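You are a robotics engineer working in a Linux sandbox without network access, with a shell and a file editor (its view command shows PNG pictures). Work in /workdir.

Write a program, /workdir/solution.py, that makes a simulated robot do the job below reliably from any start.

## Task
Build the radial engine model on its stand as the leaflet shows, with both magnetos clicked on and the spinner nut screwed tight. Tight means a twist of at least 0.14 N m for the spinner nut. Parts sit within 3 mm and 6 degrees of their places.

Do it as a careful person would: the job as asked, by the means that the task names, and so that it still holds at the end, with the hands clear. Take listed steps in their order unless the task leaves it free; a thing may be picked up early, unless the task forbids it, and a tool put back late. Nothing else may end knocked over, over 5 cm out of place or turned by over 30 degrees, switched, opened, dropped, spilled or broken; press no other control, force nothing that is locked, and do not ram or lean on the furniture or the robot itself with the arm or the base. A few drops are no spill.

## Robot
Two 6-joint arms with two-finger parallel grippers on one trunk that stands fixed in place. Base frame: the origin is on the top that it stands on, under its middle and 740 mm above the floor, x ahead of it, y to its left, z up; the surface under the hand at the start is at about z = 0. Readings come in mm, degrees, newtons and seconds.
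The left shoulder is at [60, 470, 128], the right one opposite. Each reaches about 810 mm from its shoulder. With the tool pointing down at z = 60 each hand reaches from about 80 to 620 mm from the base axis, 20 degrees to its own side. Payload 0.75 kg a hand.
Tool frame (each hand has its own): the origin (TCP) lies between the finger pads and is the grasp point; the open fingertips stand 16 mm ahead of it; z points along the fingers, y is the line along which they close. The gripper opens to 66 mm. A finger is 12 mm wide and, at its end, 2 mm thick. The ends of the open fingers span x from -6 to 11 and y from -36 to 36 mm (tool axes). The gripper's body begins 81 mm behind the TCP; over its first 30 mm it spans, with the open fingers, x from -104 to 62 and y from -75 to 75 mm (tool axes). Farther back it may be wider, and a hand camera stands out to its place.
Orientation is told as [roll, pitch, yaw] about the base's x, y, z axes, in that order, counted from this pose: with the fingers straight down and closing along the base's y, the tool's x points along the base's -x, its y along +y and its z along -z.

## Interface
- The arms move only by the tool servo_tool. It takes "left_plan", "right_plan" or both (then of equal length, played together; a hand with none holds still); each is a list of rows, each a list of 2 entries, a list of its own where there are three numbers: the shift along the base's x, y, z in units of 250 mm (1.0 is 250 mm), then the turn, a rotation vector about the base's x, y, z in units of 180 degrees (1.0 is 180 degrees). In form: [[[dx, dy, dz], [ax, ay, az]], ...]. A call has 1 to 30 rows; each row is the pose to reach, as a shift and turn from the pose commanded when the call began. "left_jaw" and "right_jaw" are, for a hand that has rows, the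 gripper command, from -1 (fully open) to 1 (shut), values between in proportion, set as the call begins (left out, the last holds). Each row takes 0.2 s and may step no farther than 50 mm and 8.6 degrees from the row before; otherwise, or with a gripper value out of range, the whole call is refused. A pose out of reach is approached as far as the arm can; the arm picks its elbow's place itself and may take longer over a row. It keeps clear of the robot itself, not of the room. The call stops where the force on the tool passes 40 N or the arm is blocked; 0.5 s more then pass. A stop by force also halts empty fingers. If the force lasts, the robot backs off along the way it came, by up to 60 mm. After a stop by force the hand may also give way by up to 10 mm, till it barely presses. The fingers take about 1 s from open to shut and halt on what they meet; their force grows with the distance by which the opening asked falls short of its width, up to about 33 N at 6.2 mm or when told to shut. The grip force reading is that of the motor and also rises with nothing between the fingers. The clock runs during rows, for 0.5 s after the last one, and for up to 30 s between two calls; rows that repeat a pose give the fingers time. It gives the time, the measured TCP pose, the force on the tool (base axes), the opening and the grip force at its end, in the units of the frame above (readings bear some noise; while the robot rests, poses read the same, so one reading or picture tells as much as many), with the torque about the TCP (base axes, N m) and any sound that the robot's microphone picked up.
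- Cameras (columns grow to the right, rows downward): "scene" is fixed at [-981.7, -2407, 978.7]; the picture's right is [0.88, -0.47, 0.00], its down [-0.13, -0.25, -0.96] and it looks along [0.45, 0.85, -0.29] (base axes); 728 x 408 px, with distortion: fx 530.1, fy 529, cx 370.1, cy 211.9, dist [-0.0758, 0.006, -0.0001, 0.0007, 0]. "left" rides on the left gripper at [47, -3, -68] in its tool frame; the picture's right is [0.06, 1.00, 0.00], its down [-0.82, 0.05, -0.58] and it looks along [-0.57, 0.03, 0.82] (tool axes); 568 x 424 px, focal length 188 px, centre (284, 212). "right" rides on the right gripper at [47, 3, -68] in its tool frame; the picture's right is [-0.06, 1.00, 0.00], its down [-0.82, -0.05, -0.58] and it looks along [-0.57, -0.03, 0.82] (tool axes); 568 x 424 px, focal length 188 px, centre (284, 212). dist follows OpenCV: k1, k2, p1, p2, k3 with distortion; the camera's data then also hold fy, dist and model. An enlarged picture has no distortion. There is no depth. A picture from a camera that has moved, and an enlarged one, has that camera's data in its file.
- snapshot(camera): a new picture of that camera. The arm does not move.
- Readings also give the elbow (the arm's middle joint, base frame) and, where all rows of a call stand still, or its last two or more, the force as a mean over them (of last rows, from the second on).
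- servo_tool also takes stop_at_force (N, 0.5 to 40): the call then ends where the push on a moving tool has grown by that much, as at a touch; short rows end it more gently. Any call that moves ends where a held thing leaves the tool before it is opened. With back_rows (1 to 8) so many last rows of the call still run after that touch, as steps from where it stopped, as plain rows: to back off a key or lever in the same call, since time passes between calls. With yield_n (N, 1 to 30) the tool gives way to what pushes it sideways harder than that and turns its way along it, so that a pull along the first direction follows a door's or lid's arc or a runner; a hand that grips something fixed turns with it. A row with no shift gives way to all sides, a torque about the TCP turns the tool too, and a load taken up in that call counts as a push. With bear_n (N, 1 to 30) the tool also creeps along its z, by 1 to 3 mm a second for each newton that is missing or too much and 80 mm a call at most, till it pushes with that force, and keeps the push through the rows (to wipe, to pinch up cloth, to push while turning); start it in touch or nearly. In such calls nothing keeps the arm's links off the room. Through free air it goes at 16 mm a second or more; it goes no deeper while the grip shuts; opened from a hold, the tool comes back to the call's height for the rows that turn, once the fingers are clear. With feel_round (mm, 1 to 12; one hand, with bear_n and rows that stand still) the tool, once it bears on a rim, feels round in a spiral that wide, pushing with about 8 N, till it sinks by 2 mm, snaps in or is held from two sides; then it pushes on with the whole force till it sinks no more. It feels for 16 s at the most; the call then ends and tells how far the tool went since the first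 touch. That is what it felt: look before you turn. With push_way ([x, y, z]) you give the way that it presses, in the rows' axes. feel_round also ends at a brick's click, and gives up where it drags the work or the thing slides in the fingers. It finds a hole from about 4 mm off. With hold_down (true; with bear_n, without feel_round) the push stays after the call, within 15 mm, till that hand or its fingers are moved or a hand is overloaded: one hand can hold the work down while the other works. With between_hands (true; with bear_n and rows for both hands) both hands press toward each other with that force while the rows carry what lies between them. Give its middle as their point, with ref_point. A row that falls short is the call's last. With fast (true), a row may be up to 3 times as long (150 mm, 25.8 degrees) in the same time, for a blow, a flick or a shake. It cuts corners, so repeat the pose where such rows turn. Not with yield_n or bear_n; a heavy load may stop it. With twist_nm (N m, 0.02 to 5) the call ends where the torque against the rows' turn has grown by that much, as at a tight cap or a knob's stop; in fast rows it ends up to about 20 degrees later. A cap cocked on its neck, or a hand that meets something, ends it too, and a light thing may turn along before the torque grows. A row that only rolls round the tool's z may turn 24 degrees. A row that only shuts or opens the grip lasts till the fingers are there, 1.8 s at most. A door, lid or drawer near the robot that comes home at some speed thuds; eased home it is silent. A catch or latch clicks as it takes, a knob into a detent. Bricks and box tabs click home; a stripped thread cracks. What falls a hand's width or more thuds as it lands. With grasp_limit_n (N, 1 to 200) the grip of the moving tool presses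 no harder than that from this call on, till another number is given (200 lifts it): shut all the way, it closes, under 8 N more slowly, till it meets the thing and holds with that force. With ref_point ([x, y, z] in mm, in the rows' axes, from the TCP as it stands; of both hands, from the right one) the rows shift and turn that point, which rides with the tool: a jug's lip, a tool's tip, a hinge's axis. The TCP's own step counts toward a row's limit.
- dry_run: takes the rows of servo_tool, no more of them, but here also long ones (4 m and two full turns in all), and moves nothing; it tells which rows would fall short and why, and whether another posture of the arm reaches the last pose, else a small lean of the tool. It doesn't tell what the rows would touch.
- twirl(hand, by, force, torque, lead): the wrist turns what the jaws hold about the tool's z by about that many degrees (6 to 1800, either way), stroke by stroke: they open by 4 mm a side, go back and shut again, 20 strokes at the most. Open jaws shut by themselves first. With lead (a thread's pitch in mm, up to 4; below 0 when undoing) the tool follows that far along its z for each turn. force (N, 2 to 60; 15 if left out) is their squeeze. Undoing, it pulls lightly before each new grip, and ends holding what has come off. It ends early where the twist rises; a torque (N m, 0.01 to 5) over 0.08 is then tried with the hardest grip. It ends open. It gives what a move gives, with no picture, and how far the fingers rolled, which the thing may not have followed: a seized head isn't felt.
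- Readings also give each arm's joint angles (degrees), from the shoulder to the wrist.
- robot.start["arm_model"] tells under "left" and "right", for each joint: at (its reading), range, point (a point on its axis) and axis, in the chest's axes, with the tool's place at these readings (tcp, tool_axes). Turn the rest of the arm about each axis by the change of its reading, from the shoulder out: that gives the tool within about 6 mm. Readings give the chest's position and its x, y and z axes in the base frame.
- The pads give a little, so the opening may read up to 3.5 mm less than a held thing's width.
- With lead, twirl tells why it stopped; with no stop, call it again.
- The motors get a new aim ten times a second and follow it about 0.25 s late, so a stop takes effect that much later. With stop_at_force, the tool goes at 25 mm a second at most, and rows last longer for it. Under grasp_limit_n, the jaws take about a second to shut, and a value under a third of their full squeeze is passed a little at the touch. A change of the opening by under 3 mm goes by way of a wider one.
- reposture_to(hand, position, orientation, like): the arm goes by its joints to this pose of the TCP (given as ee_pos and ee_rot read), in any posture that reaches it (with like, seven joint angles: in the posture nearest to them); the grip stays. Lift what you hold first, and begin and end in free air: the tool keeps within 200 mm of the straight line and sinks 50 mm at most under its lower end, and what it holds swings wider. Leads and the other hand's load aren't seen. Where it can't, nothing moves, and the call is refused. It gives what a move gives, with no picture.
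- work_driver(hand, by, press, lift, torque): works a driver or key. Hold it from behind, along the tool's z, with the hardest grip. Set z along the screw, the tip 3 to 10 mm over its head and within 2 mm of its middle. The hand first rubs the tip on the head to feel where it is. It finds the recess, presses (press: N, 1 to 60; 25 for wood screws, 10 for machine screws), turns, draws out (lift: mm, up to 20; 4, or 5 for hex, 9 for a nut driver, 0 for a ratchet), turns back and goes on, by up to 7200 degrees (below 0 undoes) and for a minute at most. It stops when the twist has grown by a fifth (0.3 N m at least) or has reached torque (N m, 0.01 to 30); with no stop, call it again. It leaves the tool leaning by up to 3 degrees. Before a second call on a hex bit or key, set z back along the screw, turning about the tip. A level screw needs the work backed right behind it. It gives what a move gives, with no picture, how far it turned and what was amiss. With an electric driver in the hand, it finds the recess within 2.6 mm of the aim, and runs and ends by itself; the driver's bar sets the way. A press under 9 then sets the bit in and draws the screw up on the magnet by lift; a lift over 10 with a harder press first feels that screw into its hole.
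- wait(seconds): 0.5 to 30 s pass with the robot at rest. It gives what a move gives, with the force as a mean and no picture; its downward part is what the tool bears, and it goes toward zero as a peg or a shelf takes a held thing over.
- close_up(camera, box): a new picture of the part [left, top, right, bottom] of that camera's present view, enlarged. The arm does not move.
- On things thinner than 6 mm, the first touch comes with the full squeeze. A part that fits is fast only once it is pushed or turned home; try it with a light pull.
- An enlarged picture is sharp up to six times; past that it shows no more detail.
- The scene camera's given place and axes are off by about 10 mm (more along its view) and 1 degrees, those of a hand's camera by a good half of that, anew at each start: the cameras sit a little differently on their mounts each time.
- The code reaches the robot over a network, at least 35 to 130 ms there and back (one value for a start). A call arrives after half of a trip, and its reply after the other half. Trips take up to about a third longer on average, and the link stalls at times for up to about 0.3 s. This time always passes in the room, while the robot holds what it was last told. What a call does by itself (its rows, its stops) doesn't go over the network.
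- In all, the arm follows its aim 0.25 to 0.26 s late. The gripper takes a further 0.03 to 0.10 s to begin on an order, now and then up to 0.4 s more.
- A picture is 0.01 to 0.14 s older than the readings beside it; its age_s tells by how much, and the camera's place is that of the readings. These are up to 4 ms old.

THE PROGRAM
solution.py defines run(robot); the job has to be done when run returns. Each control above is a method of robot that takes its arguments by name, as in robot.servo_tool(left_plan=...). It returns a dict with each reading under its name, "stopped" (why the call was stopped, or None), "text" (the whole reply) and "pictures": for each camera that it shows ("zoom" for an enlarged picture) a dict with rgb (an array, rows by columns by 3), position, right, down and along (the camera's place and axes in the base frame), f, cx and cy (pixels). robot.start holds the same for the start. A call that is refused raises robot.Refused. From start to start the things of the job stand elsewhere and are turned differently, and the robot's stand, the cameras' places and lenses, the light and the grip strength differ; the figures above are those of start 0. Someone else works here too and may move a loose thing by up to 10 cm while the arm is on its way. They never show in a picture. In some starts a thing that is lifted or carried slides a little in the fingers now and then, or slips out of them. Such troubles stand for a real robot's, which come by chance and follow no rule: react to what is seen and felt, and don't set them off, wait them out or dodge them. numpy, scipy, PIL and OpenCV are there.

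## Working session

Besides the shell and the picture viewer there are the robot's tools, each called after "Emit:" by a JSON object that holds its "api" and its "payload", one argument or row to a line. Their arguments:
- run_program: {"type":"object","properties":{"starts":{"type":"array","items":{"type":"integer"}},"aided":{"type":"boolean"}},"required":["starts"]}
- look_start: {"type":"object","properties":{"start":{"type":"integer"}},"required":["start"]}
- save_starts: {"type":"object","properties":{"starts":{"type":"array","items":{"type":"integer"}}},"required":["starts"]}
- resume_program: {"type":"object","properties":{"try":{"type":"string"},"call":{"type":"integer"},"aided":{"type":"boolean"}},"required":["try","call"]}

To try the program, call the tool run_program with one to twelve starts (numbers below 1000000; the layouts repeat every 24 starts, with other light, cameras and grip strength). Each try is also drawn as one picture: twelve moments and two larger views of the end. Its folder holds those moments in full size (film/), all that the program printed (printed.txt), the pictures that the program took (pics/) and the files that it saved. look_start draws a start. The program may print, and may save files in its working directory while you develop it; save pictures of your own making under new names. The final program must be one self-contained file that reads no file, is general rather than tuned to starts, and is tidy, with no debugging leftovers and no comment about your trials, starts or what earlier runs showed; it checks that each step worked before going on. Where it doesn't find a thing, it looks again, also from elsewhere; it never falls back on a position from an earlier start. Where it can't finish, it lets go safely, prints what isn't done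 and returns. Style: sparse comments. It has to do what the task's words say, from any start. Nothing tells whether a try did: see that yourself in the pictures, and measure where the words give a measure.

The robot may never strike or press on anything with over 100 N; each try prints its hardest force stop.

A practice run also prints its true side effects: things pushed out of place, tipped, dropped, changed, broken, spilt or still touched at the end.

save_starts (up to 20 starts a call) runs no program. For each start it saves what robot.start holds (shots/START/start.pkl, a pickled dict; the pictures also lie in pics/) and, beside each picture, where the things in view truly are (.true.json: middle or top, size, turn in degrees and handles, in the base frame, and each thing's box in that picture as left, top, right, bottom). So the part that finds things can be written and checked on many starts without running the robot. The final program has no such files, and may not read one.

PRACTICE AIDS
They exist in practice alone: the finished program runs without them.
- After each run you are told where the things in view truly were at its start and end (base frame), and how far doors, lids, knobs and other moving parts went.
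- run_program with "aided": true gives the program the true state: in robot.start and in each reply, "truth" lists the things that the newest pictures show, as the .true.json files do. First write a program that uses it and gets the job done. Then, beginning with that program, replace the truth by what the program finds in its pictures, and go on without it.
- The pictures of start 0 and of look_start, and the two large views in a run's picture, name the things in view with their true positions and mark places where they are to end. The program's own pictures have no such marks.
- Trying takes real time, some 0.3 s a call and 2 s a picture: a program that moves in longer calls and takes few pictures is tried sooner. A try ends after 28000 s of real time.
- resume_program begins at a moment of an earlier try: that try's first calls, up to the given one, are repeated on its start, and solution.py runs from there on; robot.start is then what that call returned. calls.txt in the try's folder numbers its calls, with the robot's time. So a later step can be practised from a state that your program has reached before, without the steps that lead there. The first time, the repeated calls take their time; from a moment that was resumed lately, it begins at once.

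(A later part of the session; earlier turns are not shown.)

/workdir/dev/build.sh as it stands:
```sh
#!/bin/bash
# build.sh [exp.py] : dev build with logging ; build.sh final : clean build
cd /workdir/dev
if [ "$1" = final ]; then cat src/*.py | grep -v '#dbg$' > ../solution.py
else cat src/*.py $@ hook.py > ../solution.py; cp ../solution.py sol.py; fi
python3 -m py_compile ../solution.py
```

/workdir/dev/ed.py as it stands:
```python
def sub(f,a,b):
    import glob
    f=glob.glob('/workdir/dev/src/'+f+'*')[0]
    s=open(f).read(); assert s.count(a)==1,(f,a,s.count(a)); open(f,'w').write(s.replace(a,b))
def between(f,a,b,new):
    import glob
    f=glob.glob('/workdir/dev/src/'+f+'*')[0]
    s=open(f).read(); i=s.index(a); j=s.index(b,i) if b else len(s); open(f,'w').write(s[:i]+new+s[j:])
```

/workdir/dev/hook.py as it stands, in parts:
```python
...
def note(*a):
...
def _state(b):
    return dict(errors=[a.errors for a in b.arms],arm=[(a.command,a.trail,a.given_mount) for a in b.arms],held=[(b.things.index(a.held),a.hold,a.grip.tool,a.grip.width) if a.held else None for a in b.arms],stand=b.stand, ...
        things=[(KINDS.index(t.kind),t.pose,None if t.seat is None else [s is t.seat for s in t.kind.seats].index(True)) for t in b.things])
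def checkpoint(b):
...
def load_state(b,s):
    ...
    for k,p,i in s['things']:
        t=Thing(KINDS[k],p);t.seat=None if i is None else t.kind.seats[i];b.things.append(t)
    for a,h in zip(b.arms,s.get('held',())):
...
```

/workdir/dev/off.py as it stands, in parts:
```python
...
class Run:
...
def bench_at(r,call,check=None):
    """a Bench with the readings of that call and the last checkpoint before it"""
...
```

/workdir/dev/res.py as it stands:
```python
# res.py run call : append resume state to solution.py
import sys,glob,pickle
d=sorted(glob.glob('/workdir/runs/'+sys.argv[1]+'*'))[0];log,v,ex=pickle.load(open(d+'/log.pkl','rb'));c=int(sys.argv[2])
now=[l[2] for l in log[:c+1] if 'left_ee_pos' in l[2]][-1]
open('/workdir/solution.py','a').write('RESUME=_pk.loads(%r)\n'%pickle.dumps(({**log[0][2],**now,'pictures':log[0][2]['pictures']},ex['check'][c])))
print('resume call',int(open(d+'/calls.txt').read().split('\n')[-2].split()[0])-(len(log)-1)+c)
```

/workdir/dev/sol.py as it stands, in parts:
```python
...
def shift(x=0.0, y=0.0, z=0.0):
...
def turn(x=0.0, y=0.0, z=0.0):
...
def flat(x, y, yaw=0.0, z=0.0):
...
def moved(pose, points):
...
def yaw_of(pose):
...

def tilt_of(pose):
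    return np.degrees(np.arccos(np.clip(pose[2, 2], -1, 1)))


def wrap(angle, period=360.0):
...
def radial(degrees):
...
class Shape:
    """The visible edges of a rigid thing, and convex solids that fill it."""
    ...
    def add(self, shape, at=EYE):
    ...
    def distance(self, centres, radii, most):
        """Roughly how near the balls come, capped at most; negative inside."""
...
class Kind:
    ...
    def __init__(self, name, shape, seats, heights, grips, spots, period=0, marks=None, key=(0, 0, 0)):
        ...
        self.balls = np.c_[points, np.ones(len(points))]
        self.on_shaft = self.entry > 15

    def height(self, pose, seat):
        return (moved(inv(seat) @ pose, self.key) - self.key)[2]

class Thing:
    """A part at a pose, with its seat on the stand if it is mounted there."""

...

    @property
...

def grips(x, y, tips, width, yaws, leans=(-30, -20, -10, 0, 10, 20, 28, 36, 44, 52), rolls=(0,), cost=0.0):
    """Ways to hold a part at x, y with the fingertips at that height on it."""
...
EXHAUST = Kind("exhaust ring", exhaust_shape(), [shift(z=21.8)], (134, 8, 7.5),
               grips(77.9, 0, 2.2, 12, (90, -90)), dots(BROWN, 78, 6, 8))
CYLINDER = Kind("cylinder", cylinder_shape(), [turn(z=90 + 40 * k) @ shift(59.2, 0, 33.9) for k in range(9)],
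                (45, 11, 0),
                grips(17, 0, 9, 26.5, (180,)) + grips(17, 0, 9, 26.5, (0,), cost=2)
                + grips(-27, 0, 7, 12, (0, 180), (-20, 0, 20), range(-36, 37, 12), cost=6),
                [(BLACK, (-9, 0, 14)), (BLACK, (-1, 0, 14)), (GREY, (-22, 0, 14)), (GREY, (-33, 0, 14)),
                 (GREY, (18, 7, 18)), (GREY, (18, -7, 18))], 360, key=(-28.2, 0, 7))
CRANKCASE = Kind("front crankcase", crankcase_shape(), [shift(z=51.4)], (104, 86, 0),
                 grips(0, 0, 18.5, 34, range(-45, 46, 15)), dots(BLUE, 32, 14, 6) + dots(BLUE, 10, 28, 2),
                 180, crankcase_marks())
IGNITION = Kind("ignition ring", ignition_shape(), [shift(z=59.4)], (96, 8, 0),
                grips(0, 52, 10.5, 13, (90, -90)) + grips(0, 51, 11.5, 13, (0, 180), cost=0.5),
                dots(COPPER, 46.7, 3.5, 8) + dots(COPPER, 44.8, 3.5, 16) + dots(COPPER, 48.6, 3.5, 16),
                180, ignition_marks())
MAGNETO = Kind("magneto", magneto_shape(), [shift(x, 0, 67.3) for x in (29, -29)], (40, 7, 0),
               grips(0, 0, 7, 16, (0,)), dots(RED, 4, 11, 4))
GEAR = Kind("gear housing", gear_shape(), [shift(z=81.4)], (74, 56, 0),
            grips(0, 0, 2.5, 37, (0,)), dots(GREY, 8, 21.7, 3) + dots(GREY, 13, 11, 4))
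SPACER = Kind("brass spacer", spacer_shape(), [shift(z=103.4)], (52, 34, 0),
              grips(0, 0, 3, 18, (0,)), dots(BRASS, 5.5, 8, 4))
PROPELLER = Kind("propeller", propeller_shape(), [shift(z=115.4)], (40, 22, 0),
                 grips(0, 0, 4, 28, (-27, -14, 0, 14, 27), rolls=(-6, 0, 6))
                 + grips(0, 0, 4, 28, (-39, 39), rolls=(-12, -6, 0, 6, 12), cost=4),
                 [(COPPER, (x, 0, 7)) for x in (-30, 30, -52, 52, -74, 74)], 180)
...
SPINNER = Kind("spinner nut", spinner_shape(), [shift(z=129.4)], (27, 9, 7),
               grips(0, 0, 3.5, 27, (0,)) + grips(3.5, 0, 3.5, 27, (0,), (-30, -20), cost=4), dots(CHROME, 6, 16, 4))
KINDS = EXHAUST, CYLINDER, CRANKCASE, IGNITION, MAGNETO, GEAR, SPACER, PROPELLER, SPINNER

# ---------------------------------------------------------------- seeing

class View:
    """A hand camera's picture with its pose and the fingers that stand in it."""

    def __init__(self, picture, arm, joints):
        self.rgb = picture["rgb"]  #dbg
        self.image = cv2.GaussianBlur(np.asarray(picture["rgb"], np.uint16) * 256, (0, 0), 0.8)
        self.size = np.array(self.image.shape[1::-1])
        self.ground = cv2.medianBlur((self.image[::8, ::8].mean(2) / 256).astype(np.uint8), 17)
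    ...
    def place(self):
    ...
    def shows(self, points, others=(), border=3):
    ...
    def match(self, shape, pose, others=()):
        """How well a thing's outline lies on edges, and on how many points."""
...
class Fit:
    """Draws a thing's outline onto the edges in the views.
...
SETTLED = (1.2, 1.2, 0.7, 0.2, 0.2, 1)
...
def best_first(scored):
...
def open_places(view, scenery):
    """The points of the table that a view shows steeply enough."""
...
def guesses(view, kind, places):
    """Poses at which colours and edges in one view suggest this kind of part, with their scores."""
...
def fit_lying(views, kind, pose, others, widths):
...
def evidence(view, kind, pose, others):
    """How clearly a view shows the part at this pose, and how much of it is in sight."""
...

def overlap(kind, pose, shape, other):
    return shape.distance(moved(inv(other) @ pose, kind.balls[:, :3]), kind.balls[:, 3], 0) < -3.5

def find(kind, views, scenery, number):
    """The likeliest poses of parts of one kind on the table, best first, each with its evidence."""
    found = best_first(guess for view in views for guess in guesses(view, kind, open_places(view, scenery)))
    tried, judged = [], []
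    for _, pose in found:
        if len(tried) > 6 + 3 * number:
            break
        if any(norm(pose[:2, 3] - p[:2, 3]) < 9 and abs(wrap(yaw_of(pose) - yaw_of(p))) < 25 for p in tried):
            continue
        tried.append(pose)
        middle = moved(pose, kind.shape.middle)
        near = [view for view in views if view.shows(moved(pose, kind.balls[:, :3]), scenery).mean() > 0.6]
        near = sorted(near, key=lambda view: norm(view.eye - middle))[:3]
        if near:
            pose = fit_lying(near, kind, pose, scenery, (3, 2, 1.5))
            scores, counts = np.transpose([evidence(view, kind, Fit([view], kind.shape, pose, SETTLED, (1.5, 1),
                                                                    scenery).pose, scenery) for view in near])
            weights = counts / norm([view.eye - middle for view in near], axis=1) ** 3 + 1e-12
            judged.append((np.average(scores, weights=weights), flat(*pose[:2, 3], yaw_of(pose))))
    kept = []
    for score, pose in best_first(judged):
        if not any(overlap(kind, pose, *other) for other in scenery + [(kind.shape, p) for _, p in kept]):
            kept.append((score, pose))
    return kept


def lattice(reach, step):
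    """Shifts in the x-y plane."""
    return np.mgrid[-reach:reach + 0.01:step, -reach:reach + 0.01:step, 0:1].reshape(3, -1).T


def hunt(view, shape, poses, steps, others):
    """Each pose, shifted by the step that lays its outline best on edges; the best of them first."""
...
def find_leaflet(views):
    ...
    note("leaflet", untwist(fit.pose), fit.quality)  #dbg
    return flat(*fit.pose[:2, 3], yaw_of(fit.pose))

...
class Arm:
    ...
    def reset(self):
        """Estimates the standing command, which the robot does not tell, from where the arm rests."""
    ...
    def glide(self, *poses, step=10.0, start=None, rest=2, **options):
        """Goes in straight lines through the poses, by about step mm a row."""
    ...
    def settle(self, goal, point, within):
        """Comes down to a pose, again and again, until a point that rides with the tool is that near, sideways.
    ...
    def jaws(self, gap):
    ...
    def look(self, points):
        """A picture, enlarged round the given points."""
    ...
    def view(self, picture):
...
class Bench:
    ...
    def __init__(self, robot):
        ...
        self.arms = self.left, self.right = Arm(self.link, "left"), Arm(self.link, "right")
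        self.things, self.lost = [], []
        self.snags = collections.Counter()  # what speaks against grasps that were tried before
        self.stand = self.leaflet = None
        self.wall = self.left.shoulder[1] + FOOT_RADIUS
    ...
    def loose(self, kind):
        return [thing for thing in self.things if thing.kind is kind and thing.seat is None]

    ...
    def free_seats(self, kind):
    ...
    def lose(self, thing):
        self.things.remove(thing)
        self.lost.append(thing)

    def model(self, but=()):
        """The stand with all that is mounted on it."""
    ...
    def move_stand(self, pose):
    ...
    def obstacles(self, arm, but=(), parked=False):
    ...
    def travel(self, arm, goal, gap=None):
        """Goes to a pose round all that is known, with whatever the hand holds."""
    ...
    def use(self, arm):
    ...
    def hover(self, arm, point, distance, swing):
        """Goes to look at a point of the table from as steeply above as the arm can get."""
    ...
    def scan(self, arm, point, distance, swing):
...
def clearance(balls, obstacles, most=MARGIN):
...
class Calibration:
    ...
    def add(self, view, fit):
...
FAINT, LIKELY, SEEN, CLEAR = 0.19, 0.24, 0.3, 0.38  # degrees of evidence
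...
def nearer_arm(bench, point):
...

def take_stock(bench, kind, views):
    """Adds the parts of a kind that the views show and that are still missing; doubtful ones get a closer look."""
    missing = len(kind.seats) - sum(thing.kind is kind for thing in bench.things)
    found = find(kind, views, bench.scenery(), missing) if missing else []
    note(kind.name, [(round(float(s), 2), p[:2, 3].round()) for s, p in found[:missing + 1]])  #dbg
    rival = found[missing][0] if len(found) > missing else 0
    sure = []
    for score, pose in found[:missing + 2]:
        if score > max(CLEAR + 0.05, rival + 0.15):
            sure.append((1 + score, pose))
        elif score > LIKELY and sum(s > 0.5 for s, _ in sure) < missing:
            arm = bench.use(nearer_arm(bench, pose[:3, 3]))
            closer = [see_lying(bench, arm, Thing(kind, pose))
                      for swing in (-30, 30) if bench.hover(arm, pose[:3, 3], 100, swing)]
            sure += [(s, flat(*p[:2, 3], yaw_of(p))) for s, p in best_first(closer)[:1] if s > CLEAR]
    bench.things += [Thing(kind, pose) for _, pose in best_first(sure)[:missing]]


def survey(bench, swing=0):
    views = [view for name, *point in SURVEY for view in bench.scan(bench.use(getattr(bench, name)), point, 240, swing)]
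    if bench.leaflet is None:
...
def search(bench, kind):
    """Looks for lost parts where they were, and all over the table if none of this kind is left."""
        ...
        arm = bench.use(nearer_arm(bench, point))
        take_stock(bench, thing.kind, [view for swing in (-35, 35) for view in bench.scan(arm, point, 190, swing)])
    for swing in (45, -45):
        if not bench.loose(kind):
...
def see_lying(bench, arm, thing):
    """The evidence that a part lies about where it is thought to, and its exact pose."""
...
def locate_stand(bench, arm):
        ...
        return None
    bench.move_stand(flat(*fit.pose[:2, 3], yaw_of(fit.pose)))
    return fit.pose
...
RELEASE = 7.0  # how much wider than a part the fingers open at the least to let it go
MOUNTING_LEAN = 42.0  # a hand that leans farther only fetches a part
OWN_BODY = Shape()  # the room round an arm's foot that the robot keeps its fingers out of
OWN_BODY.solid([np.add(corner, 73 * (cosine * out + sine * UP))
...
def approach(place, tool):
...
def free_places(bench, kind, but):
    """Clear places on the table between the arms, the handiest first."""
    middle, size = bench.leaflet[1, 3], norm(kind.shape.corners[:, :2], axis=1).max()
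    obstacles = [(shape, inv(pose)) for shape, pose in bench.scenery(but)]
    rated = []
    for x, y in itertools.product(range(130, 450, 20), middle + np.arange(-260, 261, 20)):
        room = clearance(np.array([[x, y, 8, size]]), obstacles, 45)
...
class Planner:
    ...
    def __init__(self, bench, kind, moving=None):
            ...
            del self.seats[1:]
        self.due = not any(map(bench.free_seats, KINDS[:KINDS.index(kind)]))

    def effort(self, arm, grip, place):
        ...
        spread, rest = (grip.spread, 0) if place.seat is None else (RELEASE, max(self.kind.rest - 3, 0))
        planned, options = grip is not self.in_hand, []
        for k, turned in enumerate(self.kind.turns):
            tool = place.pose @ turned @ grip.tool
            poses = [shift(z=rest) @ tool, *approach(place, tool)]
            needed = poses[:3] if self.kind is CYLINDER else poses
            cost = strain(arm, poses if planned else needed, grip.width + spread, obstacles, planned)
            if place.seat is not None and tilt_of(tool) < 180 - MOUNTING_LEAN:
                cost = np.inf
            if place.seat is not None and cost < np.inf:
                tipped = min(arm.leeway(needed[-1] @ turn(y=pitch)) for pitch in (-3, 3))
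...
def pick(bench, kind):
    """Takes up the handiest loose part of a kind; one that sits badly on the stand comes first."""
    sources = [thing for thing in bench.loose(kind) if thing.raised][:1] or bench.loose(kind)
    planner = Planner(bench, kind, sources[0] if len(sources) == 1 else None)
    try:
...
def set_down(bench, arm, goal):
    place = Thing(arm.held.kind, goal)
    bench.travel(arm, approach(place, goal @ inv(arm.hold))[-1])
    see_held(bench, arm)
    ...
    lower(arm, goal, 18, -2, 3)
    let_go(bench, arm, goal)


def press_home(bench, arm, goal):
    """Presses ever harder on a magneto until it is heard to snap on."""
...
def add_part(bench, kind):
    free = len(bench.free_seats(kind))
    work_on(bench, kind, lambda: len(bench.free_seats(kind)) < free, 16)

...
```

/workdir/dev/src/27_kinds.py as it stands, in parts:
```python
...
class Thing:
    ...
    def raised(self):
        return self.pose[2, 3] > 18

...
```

View /tmp/m.png

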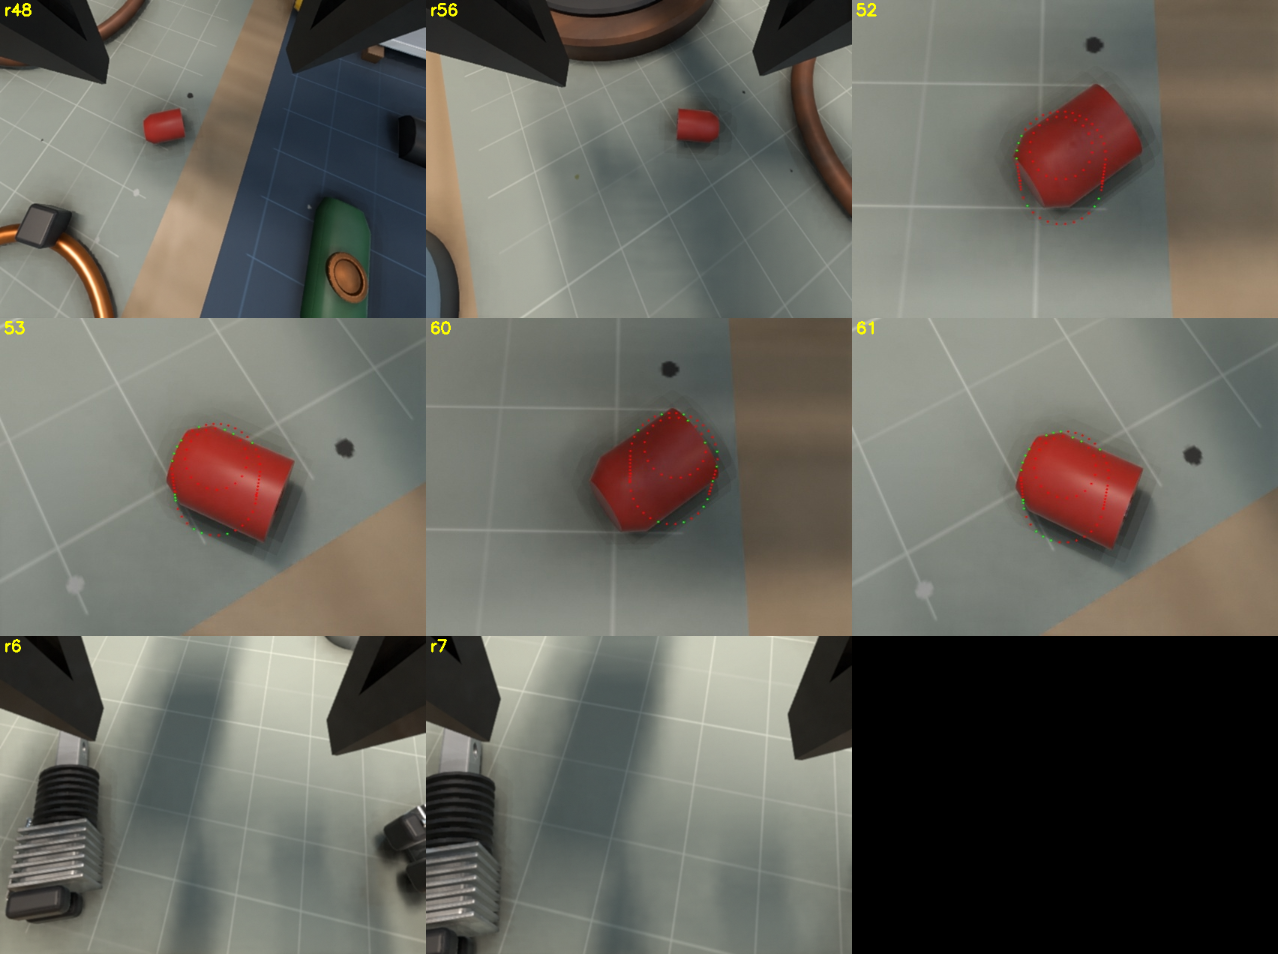

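```bash
cd /workdir/dev; ./build.sh; cat > mc2.py <<'E'
import sys
from off import *
import sol
names={id(v):k for k,v in vars(sol).items() if isinstance(v,Shape)}
names.update({id(k.shape):k.name for k in KINDS})
rng=np.random.default_rng(int(sys.argv[1]))
D=sorted(glob.glob('/workdir/runs/03[345]_*'))
for d in D[int(sys.argv[1])::2]:
    r=Run(d);L=open(d+'/notes.txt').readlines()
    for l in L:
        m=re.match(r'\[c(\d+) .*PICK (.*?) ([\d.]+) (left|right) \S+ \[\s*(\S+)\s+(\S+?)\s*\]',l)
        if not m: continue
        c=int(m[1]);p=np.array([float(m[5]),float(m[6])])
        if c not in r.extra['check']: continue
        kind=next(k for k in KINDS if k.name==m[2])
        b=bench_at(r,c)
        if not b.loose(kind): continue
        t=min(b.loose(kind),key=lambda t:norm(t.pose[:2,3]-p))
        for i in range(30):
            pose=shift(*rng.uniform(60,100)*radial(rng.uniform(0,360)))@t.pose@turn(z=rng.uniform(-20,20))
            balls=np.c_[moved(pose,kind.balls[:,:3]),kind.balls[:,3]]
            cl=sorted((round(clearance(balls,[o],80)),names.get(id(o[0]))) for o in b.obstacles(b.left,[t],True))
            if cl[0][0]>8 and pose[0,3]>30: break
        else: continue
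        t.pose=pose
        if kind is CYLINDER: b.things=[x for x in b.things if x is t or x.kind is not kind or x.seat is not None]
        pl=Planner(b,kind,t)
        try: P=pl.onward(pl.ways,[t]);res='ok'
        except Trouble: res='XXXX'
        print(res,d[-11:],c,kind.name,pose[:2,3].round(),round(yaw_of(pose)),round(min(norm(a.shoulder[:2]-pose[:2,3]) for a in b.arms)),cl[:2],flush=True)
E
(timeout 560 python3 mc2.py 0 > /tmp/o0.txt & timeout 560 python3 mc2.py 1 > /tmp/o1.txt; wait); cat /tmp/o?.txt | wc -l; grep -h XXXX /tmp/o?.txt; grep -h -E 'TROUBLE.*(not where it was|did not shut)' ../runs/029*/notes.txt ../runs/03[345]*/notes.txt | sed 's/.*TROUBLE//' | sort | uniq -c
```

```text
591
      6  the cylinder is not where it was
      2  the exhaust ring is not where it was
      1  the fingers did not shut on the brass spacer as they should
      1  the fingers did not shut on the cylinder as they should
      2  the ignition ring is not where it was
      1  the spinner nut is not where it was
      5  the stand is not where it was seen
```

```bash
cd /workdir/dev; cat > /tmp/e.py <<'E'
from ed import *
sub('27','''        self.on_shaft = self.entry > 15
''','''        self.on_shaft = self.entry > 15
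        self.upright = self
''')
sub('27','''class Thing:
''','''class Fallen(Kind):
    """A kind as it lies after a quarter turn out of another posture; its grips serve to turn it back."""

    def __init__(self, before, quarter, grips):
        self.before, self.fall = before, shift(z=-moved(quarter, before.shape.corners)[:, 2].min()) @ quarter
        shape, spots = Shape(), [(colour, moved(self.fall, spot)) for colour, spot in before.spots]
        shape.add(before.shape, self.fall)
        super().__init__(before.name, shape, [], (0, 0, 0), grips, spots, 360)
        self.upright = before.upright


class Thing:
''')
sub('27','''KINDS = EXHAUST, CYLINDER, CRANKCASE, IGNITION, MAGNETO, GEAR, SPACER, PROPELLER, SPINNER
''','''KINDS = EXHAUST, CYLINDER, CRANKCASE, IGNITION, MAGNETO, GEAR, SPACER, PROPELLER, SPINNER

SLANTS = -50, -45, -40, -20, 0, 20, 40, 45, 50
HEADSTAND = Fallen(CYLINDER, turn(y=90), grips(14, 0, 11, 26.5, (0, 180), SLANTS))
FALLEN = (HEADSTAND,
          Fallen(HEADSTAND, turn(x=90), grips(12.5, -19, 7, 25, (90, -90), SLANTS)),
          Fallen(HEADSTAND, turn(x=-90), grips(12.5, 19, 7, 25, (90, -90), SLANTS)),
          Fallen(MAGNETO, turn(y=90), grips(11, 0, 2.2, 16, (0, 180), SLANTS)),
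          Fallen(SPACER, turn(y=90), grips(8.5, 0, 2.5, 18, (0, 180), SLANTS)),
          Fallen(SPINNER, turn(y=90), grips(9.5, 0, 6.5, 27, (0, 180), SLANTS)))
''')
sub('60','''        self.things, self.lost = [], []
''','''        self.things, self.lost = [], []
        self.postures = list(KINDS)  # those to reckon with
''')
sub('60','''if thing.kind is kind and thing.seat is None]''','''if thing.kind.upright is kind and thing.seat is None]''')
sub('60','''        self.lost.append(thing)
''','''        self.lost.append(thing)
        self.postures += [kind for kind in FALLEN if kind.upright is thing.kind.upright and kind not in self.postures]
''')
between('35','def overlap(','def lattice','''def find(kind, views, scenery, number):
    """Likely parts of one kind on the table, each with its evidence."""
    found = best_first(guess for view in views for guess in guesses(view, kind, open_places(view, scenery)))
    tried = []
    for _, pose in found:
        if len(tried) > 6 + 3 * number:
            break
        if any(norm(pose[:2, 3] - p[:2, 3]) < 9 and abs(wrap(yaw_of(pose) - yaw_of(p))) < 25 for p in tried):
            continue
        tried.append(pose)
        middle = moved(pose, kind.shape.middle)
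        near = [view for view in views if view.shows(moved(pose, kind.balls[:, :3]), scenery).mean() > 0.6]
        near = sorted(near, key=lambda view: norm(view.eye - middle))[:3]
        if near:
            pose = fit_lying(near, kind, pose, scenery, (3, 2, 1.5))
            scores, counts = np.transpose([evidence(view, kind, Fit([view], kind.shape, pose, SETTLED, (1.5, 1),
                                                                    scenery).pose, scenery) for view in near])
            weights = counts / norm([view.eye - middle for view in near], axis=1) ** 3 + 1e-12
            yield np.average(scores, weights=weights), Thing(kind, flat(*pose[:2, 3], yaw_of(pose)))


def apart(found, scenery):
    """The best finds first, without those that overlap a better one or the scenery."""
    taken = list(scenery)
    for score, thing in best_first(found):
        centres, radii = moved(thing.pose, thing.kind.balls[:, :3]), thing.kind.balls[:, 3]
        if all(shape.distance(moved(inv(pose), centres), radii, 0) > -3.5 for shape, pose in taken):
            taken.append((thing.kind.shape, thing.pose))
            yield score, thing


''')
between('70','def take_stock','def survey','''def take_stock(bench, kind, views):
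    """Adds the parts of a kind that the views show and that are still missing; doubtful ones get a closer look."""
    missing, scenery = len(bench.free_seats(kind)) - len(bench.loose(kind)), bench.scenery()
    postures = [posture for posture in bench.postures if missing and posture.upright is kind]
    found = list(apart([item for posture in postures for item in find(posture, views, scenery, missing)], scenery))
    note(kind.name, [(round(float(s), 2), (KINDS + FALLEN).index(t.kind), t.pose[:2, 3].round()) for s, t in found[:missing + 1]])  #dbg
    rival = found[missing][0] if len(found) > missing else 0
    sure = []
    for score, thing in found[:missing + 2]:
        if score > max(CLEAR + 0.05, rival + 0.15):
            sure.append((1 + score, thing))
        elif score > LIKELY and sum(s > 0.5 for s, _ in sure) < missing:
            point = thing.pose[:3, 3]
            arm = bench.use(nearer_arm(bench, point))
            closer = [see_lying(bench, arm, thing) for swing in (-30, 30) if bench.hover(arm, point, 100, swing)]
            sure += [(s, Thing(thing.kind, levelled(pose))) for s, pose in best_first(closer)[:1] if s > CLEAR]
    bench.things += [thing for _, thing in best_first(sure)[:missing]]


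''')
sub('10','''def tilt_of(pose):''','''def levelled(pose):
    return flat(*pose[:2, 3], yaw_of(pose))


def tilt_of(pose):''')
sub('35','Thing(kind, flat(*pose[:2, 3], yaw_of(pose)))','Thing(kind, levelled(pose))')
sub('35','return flat(*fit.pose[:2, 3], yaw_of(fit.pose))','return levelled(fit.pose)')
sub('70','bench.move_stand(flat(*fit.pose[:2, 3], yaw_of(fit.pose)))','bench.move_stand(levelled(fit.pose))')
sub('70','''        take_stock(bench, thing.kind, [view for swing in (-35, 35) for view in bench.scan(arm, point, 190, swing)])
''','''        views = [view for swing in (-35, 35) for view in bench.scan(arm, point, 190, swing)]
        take_stock(bench, thing.kind.upright, views)
''')
sub('75','''MOUNTING_LEAN = 42.0  # a hand that leans farther only fetches a part
''','''MOUNTING_LEAN, TABLE_LEAN = 42.0, 56.0  # how far a hand may lean at a seat, and on the table
''')
sub('75','''            if place.seat is not None and tilt_of(tool) < 180 - MOUNTING_LEAN:
                cost = np.inf
''','')
sub('75','''        planned, options = grip is not self.in_hand, []
        for k, turned in enumerate(self.kind.turns):
''','''        planned, options = grip is not self.in_hand, []
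        if 180 - tilt_of(place.pose @ grip.tool) > (TABLE_LEAN if place.seat is None else MOUNTING_LEAN):
            return np.inf, 0
        for k, turned in enumerate(self.kind.turns):
''')
sub('75','''        self.due = not any(map(bench.free_seats, KINDS[:KINDS.index(kind)]))
''','''        if kind in FALLEN:
            self.seats = [Thing(kind, place.pose @ inv(kind.fall))
                          for places in free_places(bench, kind, [moving]) for place in places]
        self.due = kind in FALLEN or not any(map(bench.free_seats, KINDS[:KINDS.index(kind)]))
''')
sub('75','norm(kind.shape.corners[:, :2], axis=1).max()','max(norm(k.shape.corners[:, :2], axis=1).max() for k in (kind, kind.upright))')
sub('75','''    middle, size = bench.leaflet[1, 3], max(''','''    size = max(''')
sub('75','middle + np.arange(-260','bench.leaflet[1, 3] + np.arange(-260')
sub('80','''one that sits badly on the stand comes first."""
    sources = [thing for thing in bench.loose(kind) if thing.raised][:1] or bench.loose(kind)
''','''one that has fallen or sits badly on the stand comes first."""
    sources = [thing for thing in bench.loose(kind) if thing.raised or thing.kind in FALLEN][:1] or bench.loose(kind)
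    kind = sources[0].kind
''')
sub('80','''    place = Thing(arm.held.kind, goal)
''','''    thing, place = arm.held, Thing(arm.held.kind, goal)
''')
sub('80','''    let_go(bench, arm, goal)
''','''    let_go(bench, arm, goal)
    if tilt_of(goal) > 45:
        thing.kind, thing.pose = thing.kind.before, goal @ thing.kind.fall
''')
sub('80','< free, 16)','< free, 24)')
s=open('hook.py').read()
s=s.replace('KINDS.index(t.kind)','(KINDS+FALLEN).index(t.kind)').replace('Thing(KINDS[k],p)','Thing((KINDS+FALLEN)[k],p)')
open('hook.py','w').write(s)
E
PYTHONPATH=. python3 /tmp/e.py; grep -n 'flat(\*' src/*.py; cat > exp_fall.py <<'E'

def build(bench):
    bench.left.reset()
    t=min(bench.loose(CYLINDER),key=lambda t:norm(t.pose[:2,3]-[318,365]));bench.lose(t)
    search(bench,CYLINDER)
    work_on(bench,CYLINDER,lambda:not any(t.kind in FALLEN for t in bench.things),12)
    checkpoint(bench)
E
./build.sh exp_fall.py; python3 res.py 035_start73 89; tail -2 ../runs/036_start73/calls.txt | cut -c1-100
```

```text
src/10_geom.py:65:    return flat(*pose[:2, 3], yaw_of(pose))
src/35_find.py:33:            points, _, normals = view.outline(kind.shape, flat(*here.mean(0)[:2], yaw))
src/35_find.py:39:                found.append((scores.max(), flat(*here[scores.argmax(), :2], yaw)))
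src/40_arm.py:82:        upper = flat(*self.shoulder[:2], self.side * q[0], self.shoulder[2]) @ turn(y=q[1])
src/65_calib.py:32:    return flat(*grid[best][:2])
src/65_calib.py:64:            self.stand = flat(*v[:3])
src/65_calib.py:89:    bench.stand = flat(*fit.pose[:2, 3], yaw_of(fit.pose))
resume call 89
115 179.8 s close_up
116 179.9 s close_up
```

```bash
cd /workdir/dev; sed -i 's/bench.stand = flat(\*fit.pose\[:2, 3\], yaw_of(fit.pose))/bench.stand = levelled(fit.pose)/' src/65_calib.py; ./build.sh exp_fall.py; python3 res.py 035_start73 89; tail -4 ../runs/036_start73/calls.txt | cut -c1-100
```

```text
resume call 89
113 177.7 s servo_tool
114 179.7 s servo_tool
115 179.8 s close_up
116 179.9 s close_up
```

Emit:
{"api": "resume_program", "payload": {
  "try": "036_start73",
  "call": 114
}}

```text
start 73: the program ran to its end; ended at 285 s after 71 calls; force stops 0; side effects: none; picture: runs/038_start73/film.png
truly, at the start (base frame, mm): engine stand middle [322.0, 81.0, 69.0], turned -177.0 degrees; exhaust ring middle [430.0, -130.0, 6.0], turned -90.0 degrees; engine cylinder middle [110.0, 277.0, 15.0], turned 62.0 degrees; engine cylinder middle [348.0, 227.0, 15.0], turned -158.0 degrees; engine cylinder middle [469.0, 241.0, 15.0], turned 0.0 degrees; engine cylinder middle [123.0, 195.0, 15.0], turned 3.0 degrees; engine cylinder middle [567.0, 328.0, 15.0], turned 12.0 degrees; engine cylinder middle [208.0, 368.0, 15.0], turned 29.0 degrees; engine cylinder middle [131.0, 115.0, 15.0], turned 28.0 degrees; engine cylinder middle [424.0, 432.0, 15.0], turned -91.0 degrees; engine cylinder middle [318.0, 365.0, 15.0], turned 98.0 degrees; front crankcase middle [143.0, -67.0, 15.0], turned 26.0 degrees; ignition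 ring middle [247.0, -253.0, 10.0], turned -79.0 degrees; gear housing middle [254.0, 255.0, 11.0], turned 126.0 degrees; brass spacer middle [571.0, -279.0, 6.0], turned 88.0 degrees; wooden propeller middle [500.0, 90.0, 7.0], turned -89.0 degrees
truly, at the end (base frame, mm): engine stand middle [322.0, 81.0, 69.0], turned -177.0 degrees; exhaust ring middle [430.0, -130.0, 6.0], turned -90.0 degrees; engine cylinder middle [110.0, 277.0, 15.0], turned 62.0 degrees; engine cylinder middle [351.0, 229.0, 15.0], turned -159.0 degrees; engine cylinder middle [469.0, 241.0, 15.0], turned 0.0 degrees; engine cylinder middle [123.0, 195.0, 15.0], turned 3.0 degrees; engine cylinder middle [567.0, 328.0, 15.0], turned 12.0 degrees; engine cylinder middle [208.0, 368.0, 15.0], turned 29.0 degrees; engine cylinder middle [131.0, 115.0, 15.0], turned 28.0 degrees; engine cylinder middle [424.0, 432.0, 15.0], turned -91.0 degrees; engine cylinder middle [375.0, 397.0, 13.0], turned 110.0 degrees; front crankcase middle [143.0, -67.0, 15.0], turned 26.0 degrees; ignition ring middle [247.0, -253.0, 10.0], turned -79.0 degrees; gear housing middle [254.0, 255.0, 11.0], turned 126.0 degrees; brass spacer middle [571.0, -279.0, 6.0], turned 88.0 degrees; wooden propeller middle [500.0, 90.0, 7.0], turned -89.0 degrees
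Setback: no way was found to mount the cylinder.
Setback: no way was found to mount the cylinder.
Setback: no way was found to mount the cylinder.
Stopped: no way was found to mount the cylinder. Not done: mounting the exhaust ring, mounting the cylinder, mounting the front crankcase, mounting the ignition ring, mounting the magneto, mounting the gear housing, mounting the brass spacer, mounting the propeller, mounting the spinner nut, tightening the spinner nut.
```

```bash
cd /workdir/dev; grep -v -E 'settle' ../runs/038_start73/notes.txt | cut -c1-190
```

```text
[c10 v1 t186] cylinder [(0.46, 10, array([351., 425.])), (0.12, 9, array([330., 250.]))]
[c10 v1 t186] TROUBLE no way was found to mount the cylinder
[c20 v3 t205] cylinder [(0.5, 1, array([210., 367.])), (0.47, 10, array([352., 426.])), (0.09, 9, array([175., 367.]))]
[c30 v5 t225] cylinder []
[c30 v5 t225] TROUBLE no way was found to mount the cylinder
[c40 v7 t234] cylinder [(0.51, 1, array([210., 367.])), (0.48, 10, array([352., 426.])), (0.16, 9, array([335., 396.]))]
[c50 v9 t253] cylinder []
[c50 v9 t253] TROUBLE no way was found to mount the cylinder
[c60 v11 t263] cylinder [(0.5, 1, array([210., 367.])), (0.47, 10, array([352., 426.])), (0.09, 9, array([180., 368.]))]
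[c70 v13 t282] cylinder []
[c70 v13 t282] TROUBLE no way was found to mount the cylinder
[c71 v13 t285] real s 141.16 cpu 50.17 rss 206
```

```bash
cd /workdir/dev; cat > /tmp/e.py <<'E'
from ed import *
between('27','class Fallen','class Thing','''class Fallen(Kind):
    """A kind as it lies after it has toppled that way out of another posture.

    Held at a slant at the given point, it can be turned back.
    """

    def __init__(self, before, way, point, width):
        quarter = turn(y=90) @ turn(z=-way)
        low = [*moved(quarter, before.shape.middle)[:2], moved(quarter, before.shape.corners)[:, 2].min()]
        self.before, self.fall = before, inv(shift(*low)) @ quarter
        shape, spots = Shape(), [(colour, moved(self.fall, spot)) for colour, spot in before.spots]
        shape.add(before.shape, self.fall)
        x, y, z = moved(self.fall, point)
        slants = grips(x, y, max(z - 7, 2.2), width, (0, 180), (-50, -45, -40, -20, 0, 20, 40, 45, 50))
        super().__init__(before.name, shape, [], (0, 0, 0), slants, spots, 360)
        self.upright = before.upright


''')
s=open('src/27_kinds.py').read()
s=s[:s.index('SLANTS =')]+'''HEADSTAND = Fallen(CYLINDER, 0, (18, 0, 14), 26.5)
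FALLEN = (HEADSTAND, *(Fallen(HEADSTAND, way, (0, 0, 19), 25) for way in (90, -90)),
          Fallen(MAGNETO, 0, (0, 0, 11), 16), Fallen(SPACER, 0, (0, 0, 8.5), 18), Fallen(SPINNER, 0, (0, 0, 9.5), 27))
'''
open('src/27_kinds.py','w').write(s)
sub('27','return self.pose[2, 3] > 18','return self.kind in KINDS and self.pose[2, 3] > 18')
sub('75','size = max(norm(k.shape.corners[:, :2], axis=1).max() for k in (kind, kind.upright))','middle, size = bench.leaflet[1, 3], norm(kind.upright.shape.corners[:, :2], axis=1).max()')
sub('75','bench.leaflet[1, 3] + np.arange(-260','middle + np.arange(-260')
E
PYTHONPATH=. python3 /tmp/e.py; ./build.sh exp_fall.py; python3 res.py 035_start73 89
```

```text
resume call 89
```

Emit:
{"api": "resume_program", "payload": {
  "try": "036_start73",
  "call": 114
}}

```text
start 73: the program ran to its end; ended at 323 s after 60 calls; force stops 0; side effects: none; picture: runs/039_start73/film.png
truly, at the start (base frame, mm): engine stand middle [322.0, 81.0, 69.0], turned -177.0 degrees; exhaust ring middle [430.0, -130.0, 6.0], turned -90.0 degrees; engine cylinder middle [110.0, 277.0, 15.0], turned 62.0 degrees; engine cylinder middle [348.0, 227.0, 15.0], turned -158.0 degrees; engine cylinder middle [469.0, 241.0, 15.0], turned 0.0 degrees; engine cylinder middle [123.0, 195.0, 15.0], turned 3.0 degrees; engine cylinder middle [567.0, 328.0, 15.0], turned 12.0 degrees; engine cylinder middle [208.0, 368.0, 15.0], turned 29.0 degrees; engine cylinder middle [131.0, 115.0, 15.0], turned 28.0 degrees; engine cylinder middle [424.0, 432.0, 15.0], turned -91.0 degrees; engine cylinder middle [318.0, 365.0, 15.0], turned 98.0 degrees; front crankcase middle [143.0, -67.0, 15.0], turned 26.0 degrees; ignition ring middle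 [247.0, -253.0, 10.0], turned -79.0 degrees; gear housing middle [254.0, 255.0, 11.0], turned 126.0 degrees; brass spacer middle [571.0, -279.0, 6.0], turned 88.0 degrees; wooden propeller middle [500.0, 90.0, 7.0], turned -89.0 degrees
truly, at the end (base frame, mm): engine stand middle [322.0, 81.0, 69.0], turned -177.0 degrees; exhaust ring middle [430.0, -130.0, 6.0], turned -90.0 degrees; engine cylinder middle [110.0, 277.0, 15.0], turned 62.0 degrees; engine cylinder middle [351.0, 229.0, 15.0], turned -159.0 degrees; engine cylinder middle [469.0, 241.0, 15.0], turned 0.0 degrees; engine cylinder middle [123.0, 195.0, 15.0], turned 3.0 degrees; engine cylinder middle [567.0, 328.0, 15.0], turned 12.0 degrees; engine cylinder middle [208.0, 368.0, 15.0], turned 29.0 degrees; engine cylinder middle [131.0, 115.0, 15.0], turned 28.0 degrees; engine cylinder middle [424.0, 432.0, 15.0], turned -91.0 degrees; engine cylinder middle [254.0, -113.0, 15.0], turned 90.0 degrees; front crankcase middle [143.0, -67.0, 15.0], turned 26.0 degrees; ignition ring middle [247.0, -253.0, 10.0], turned -79.0 degrees; gear housing middle [254.0, 255.0, 11.0], turned 126.0 degrees; brass spacer middle [571.0, -279.0, 6.0], turned 88.0 degrees; wooden propeller middle [500.0, 90.0, 7.0], turned -89.0 degrees
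```

```bash
cd /workdir/dev; grep -v -E 'settle' ../runs/039_start73/notes.txt | cut -c1-190
```

```text
[c10 v1 t186] cylinder [(0.46, 11, array([375., 395.])), (0.13, 9, array([321., 244.]))]
[c10 v1 t186] PICK cylinder 0.47 left 0.00 [375.44 394.83] relay
[c12 v2 t202]   lying cylinder 0.51 [ 0.71  0.48 -1.03  0.07  0.22  0.75]
[c16 v2 t212]   grasp [-0.24  0.07  0.03  0.09  0.17  0.26] [-0.32  0.25  0.32 -0.01  0.07  0.26] 28.60 24.7
[c18 v3 t214]   held cylinder 28.60 0.53 [ 0.79 -1.37 -1.46  0.22  3.13 -1.43]
[c18 v3 t214] DELIVER 0.18 [170.    44.25   0.  ]
[c20 v4 t221]   held cylinder 28.60 0.48 [ 0.38 -0.01  0.37 -0.92  3.75  0.48]
[c22 v4 t225]   lower -2.00 [ 0.55  1.06  0.42  0.31 -0.23 -0.03] [-0.8 -1.   8.4] 28.60
[c25 v4 t231] PICK cylinder 6.41 right 4.94 [170.    44.25] relay
[c28 v5 t242]   lying cylinder 0.65 [ 3.92  0.36 -0.27  0.08  0.21 -0.39]
[c33 v5 t255]   grasp [ 2.24 -2.08 -0.02  0.28  0.1  -0.34] [ 3.39 -2.9   0.13  0.47  0.53 -0.25] 28.60 24.3
[c35 v6 t258]   held cylinder 28.60 0.66 [-0.01  1.09  0.52  0.52 -1.63  0.05]
[c35 v6 t258] DELIVER 4.94 [ 263.24 -115.75   36.5 ]
[c37 v7 t265]   held cylinder 28.60 0.64 [-0.37  0.    0.06  0.38 -0.66 -0.53]
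[c39 v7 t269]   lower -2.00 [ 0.84  2.31 -2.11  0.75 -0.39  0.02] [-2.  -2.5  1.9] 28.60
[c42 v7 t274] PICK cylinder 7.18 right 4.94 [ 250.   -115.75] relay
[c46 v8 t289]   lying cylinder 0.47 [ 2.13 -2.13 -0.03  0.07  0.18 -0.41]
[c50 v8 t299]   grasp [-0.99 -0.26 -0.4   0.25  0.    0.03] [-0.58  0.04 -0.11 -0.15 -0.1   0.04] 26.10 23.9
[c52 v9 t301]   held cylinder 26.10 0.57 [ 0.19 -0.3  -0.1  -0.41  0.6  -0.02]
[c52 v9 t301] DELIVER 4.85 [250.   -79.75  12.75]
[c54 v10 t308]   held cylinder 26.10 0.55 [-0.44 -0.02  0.19  0.24  4.4   0.3 ]
[c56 v10 t312]   lower -2.00 [ 0.63 -3.28 -2.05 -0.59 -0.09  0.07] [-2.6 -4.3  3.3] 26.10
[c60 v10 t323] real s 108.19 cpu 22.45 rss 188
```

```bash
cd /workdir/dev; sed -i 's/Fallen(HEADSTAND, way, (0, 0, 19), 25)/Fallen(HEADSTAND, way, (1.5, 0, 19), 30)/' src/27_kinds.py; cat > exp_fall.py <<'E'

def build(bench):
    for p in ((365,-289),(291,-53)):
        t=Thing(MAGNETO,flat(*p));bench.things.append(t);bench.lose(t)
    up=lambda:not any(t.kind in FALLEN for t in bench.things)
    search(bench,MAGNETO)
    work_on(bench,MAGNETO,up,12)
    for kind,f in ((SPACER,FALLEN[4]),(SPINNER,FALLEN[5])):
        t=bench.loose(kind)[0]
        pl=Planner(bench,f,t);src=Thing(f,t.pose@inv(f.fall))
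        srcs=[Thing(f,t.pose@k@inv(f.fall)) for k in kind.turns]
        plan=pl.easiest(pl.ways,srcs,sum(free_places(bench,f,[t]),[]))
        arm=bench.use(plan.arm);tool=plan.source.pose@plan.grip.tool;way=approach(t,tool)
        bench.travel(arm,way[-1],plan.grip.width+14)
        s,seen=see_lying(bench,arm,t);tool=shift(*(seen-t.pose)[:3,3])@tool;way=approach(t,tool)
        arm.glide(way[0]);arm.settle(way[0],PAD,1);arm.glide(tool,step=5,start=way[0]);arm.jaws(0)
        arm.held,arm.grip,arm.hold=t,plan.grip,inv(plan.grip.tool);t.kind=f
        arm.glide(*way);set_down(bench,arm,plan.target.pose);bench.lose(t)
        search(bench,kind)
        work_on(bench,kind,up,12)
    checkpoint(bench)
E
./build.sh exp_fall.py; python3 res.py 037_start73 394
```

```text
resume call 483
```

Emit:
{"api": "resume_program", "payload": {
  "try": "037_start73",
  "call": 483
}}

```text
start 73: the program ran to its end; ended at 1287 s after 317 calls; force stops 2, the hardest at 57 N; side effects: none; picture: runs/040_start73/film.png
truly, at the start (base frame, mm): engine stand middle [322.0, 81.0, 69.0], turned -177.0 degrees; exhaust ring middle [430.0, -130.0, 6.0], turned -90.0 degrees; engine cylinder middle [110.0, 277.0, 15.0], turned 62.0 degrees; engine cylinder middle [348.0, 227.0, 15.0], turned -158.0 degrees; engine cylinder middle [469.0, 241.0, 15.0], turned 0.0 degrees; engine cylinder middle [123.0, 195.0, 15.0], turned 3.0 degrees; engine cylinder middle [567.0, 328.0, 15.0], turned 12.0 degrees; engine cylinder middle [208.0, 368.0, 15.0], turned 29.0 degrees; engine cylinder middle [131.0, 115.0, 15.0], turned 28.0 degrees; engine cylinder middle [424.0, 432.0, 15.0], turned -91.0 degrees; engine cylinder middle [318.0, 365.0, 15.0], turned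 98.0 degrees; front crankcase middle [143.0, -67.0, 15.0], turned 26.0 degrees; ignition ring middle [247.0, -253.0, 10.0], turned -79.0 degrees; gear housing middle [254.0, 255.0, 11.0], turned 126.0 degrees; brass spacer middle [571.0, -279.0, 6.0], turned 88.0 degrees; wooden propeller middle [500.0, 90.0, 7.0], turned -89.0 degrees
truly, at the end (base frame, mm): engine stand middle [322.0, 81.0, 69.0], turned -177.0 degrees; exhaust ring middle [430.0, -130.0, 6.0], turned -90.0 degrees; engine cylinder middle [112.0, 297.0, 15.0], turned 26.0 degrees; engine cylinder middle [339.0, 227.0, 15.0], turned -174.0 degrees; engine cylinder middle [469.0, 241.0, 15.0], turned 0.0 degrees; engine cylinder middle [123.0, 195.0, 15.0], turned 3.0 degrees; engine cylinder middle [567.0, 328.0, 15.0], turned 12.0 degrees; engine cylinder middle [208.0, 368.0, 15.0], turned 29.0 degrees; engine cylinder middle [133.0, 142.0, 15.0], turned 6.0 degrees; engine cylinder middle [424.0, 432.0, 15.0], turned -91.0 degrees; engine cylinder middle [333.0, 345.0, 15.0], turned 111.0 degrees; front crankcase middle [143.0, -68.0, 15.0], turned 26.0 degrees; ignition ring middle [247.0, -253.0, 10.0], turned -80.0 degrees; gear housing middle [271.0, 254.0, 11.0], turned 135.0 degrees; brass spacer middle [249.0, -37.0, 6.0], turned -165.0 degrees; wooden propeller middle [500.0, 90.0, 7.0], turned -89.0 degrees
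```

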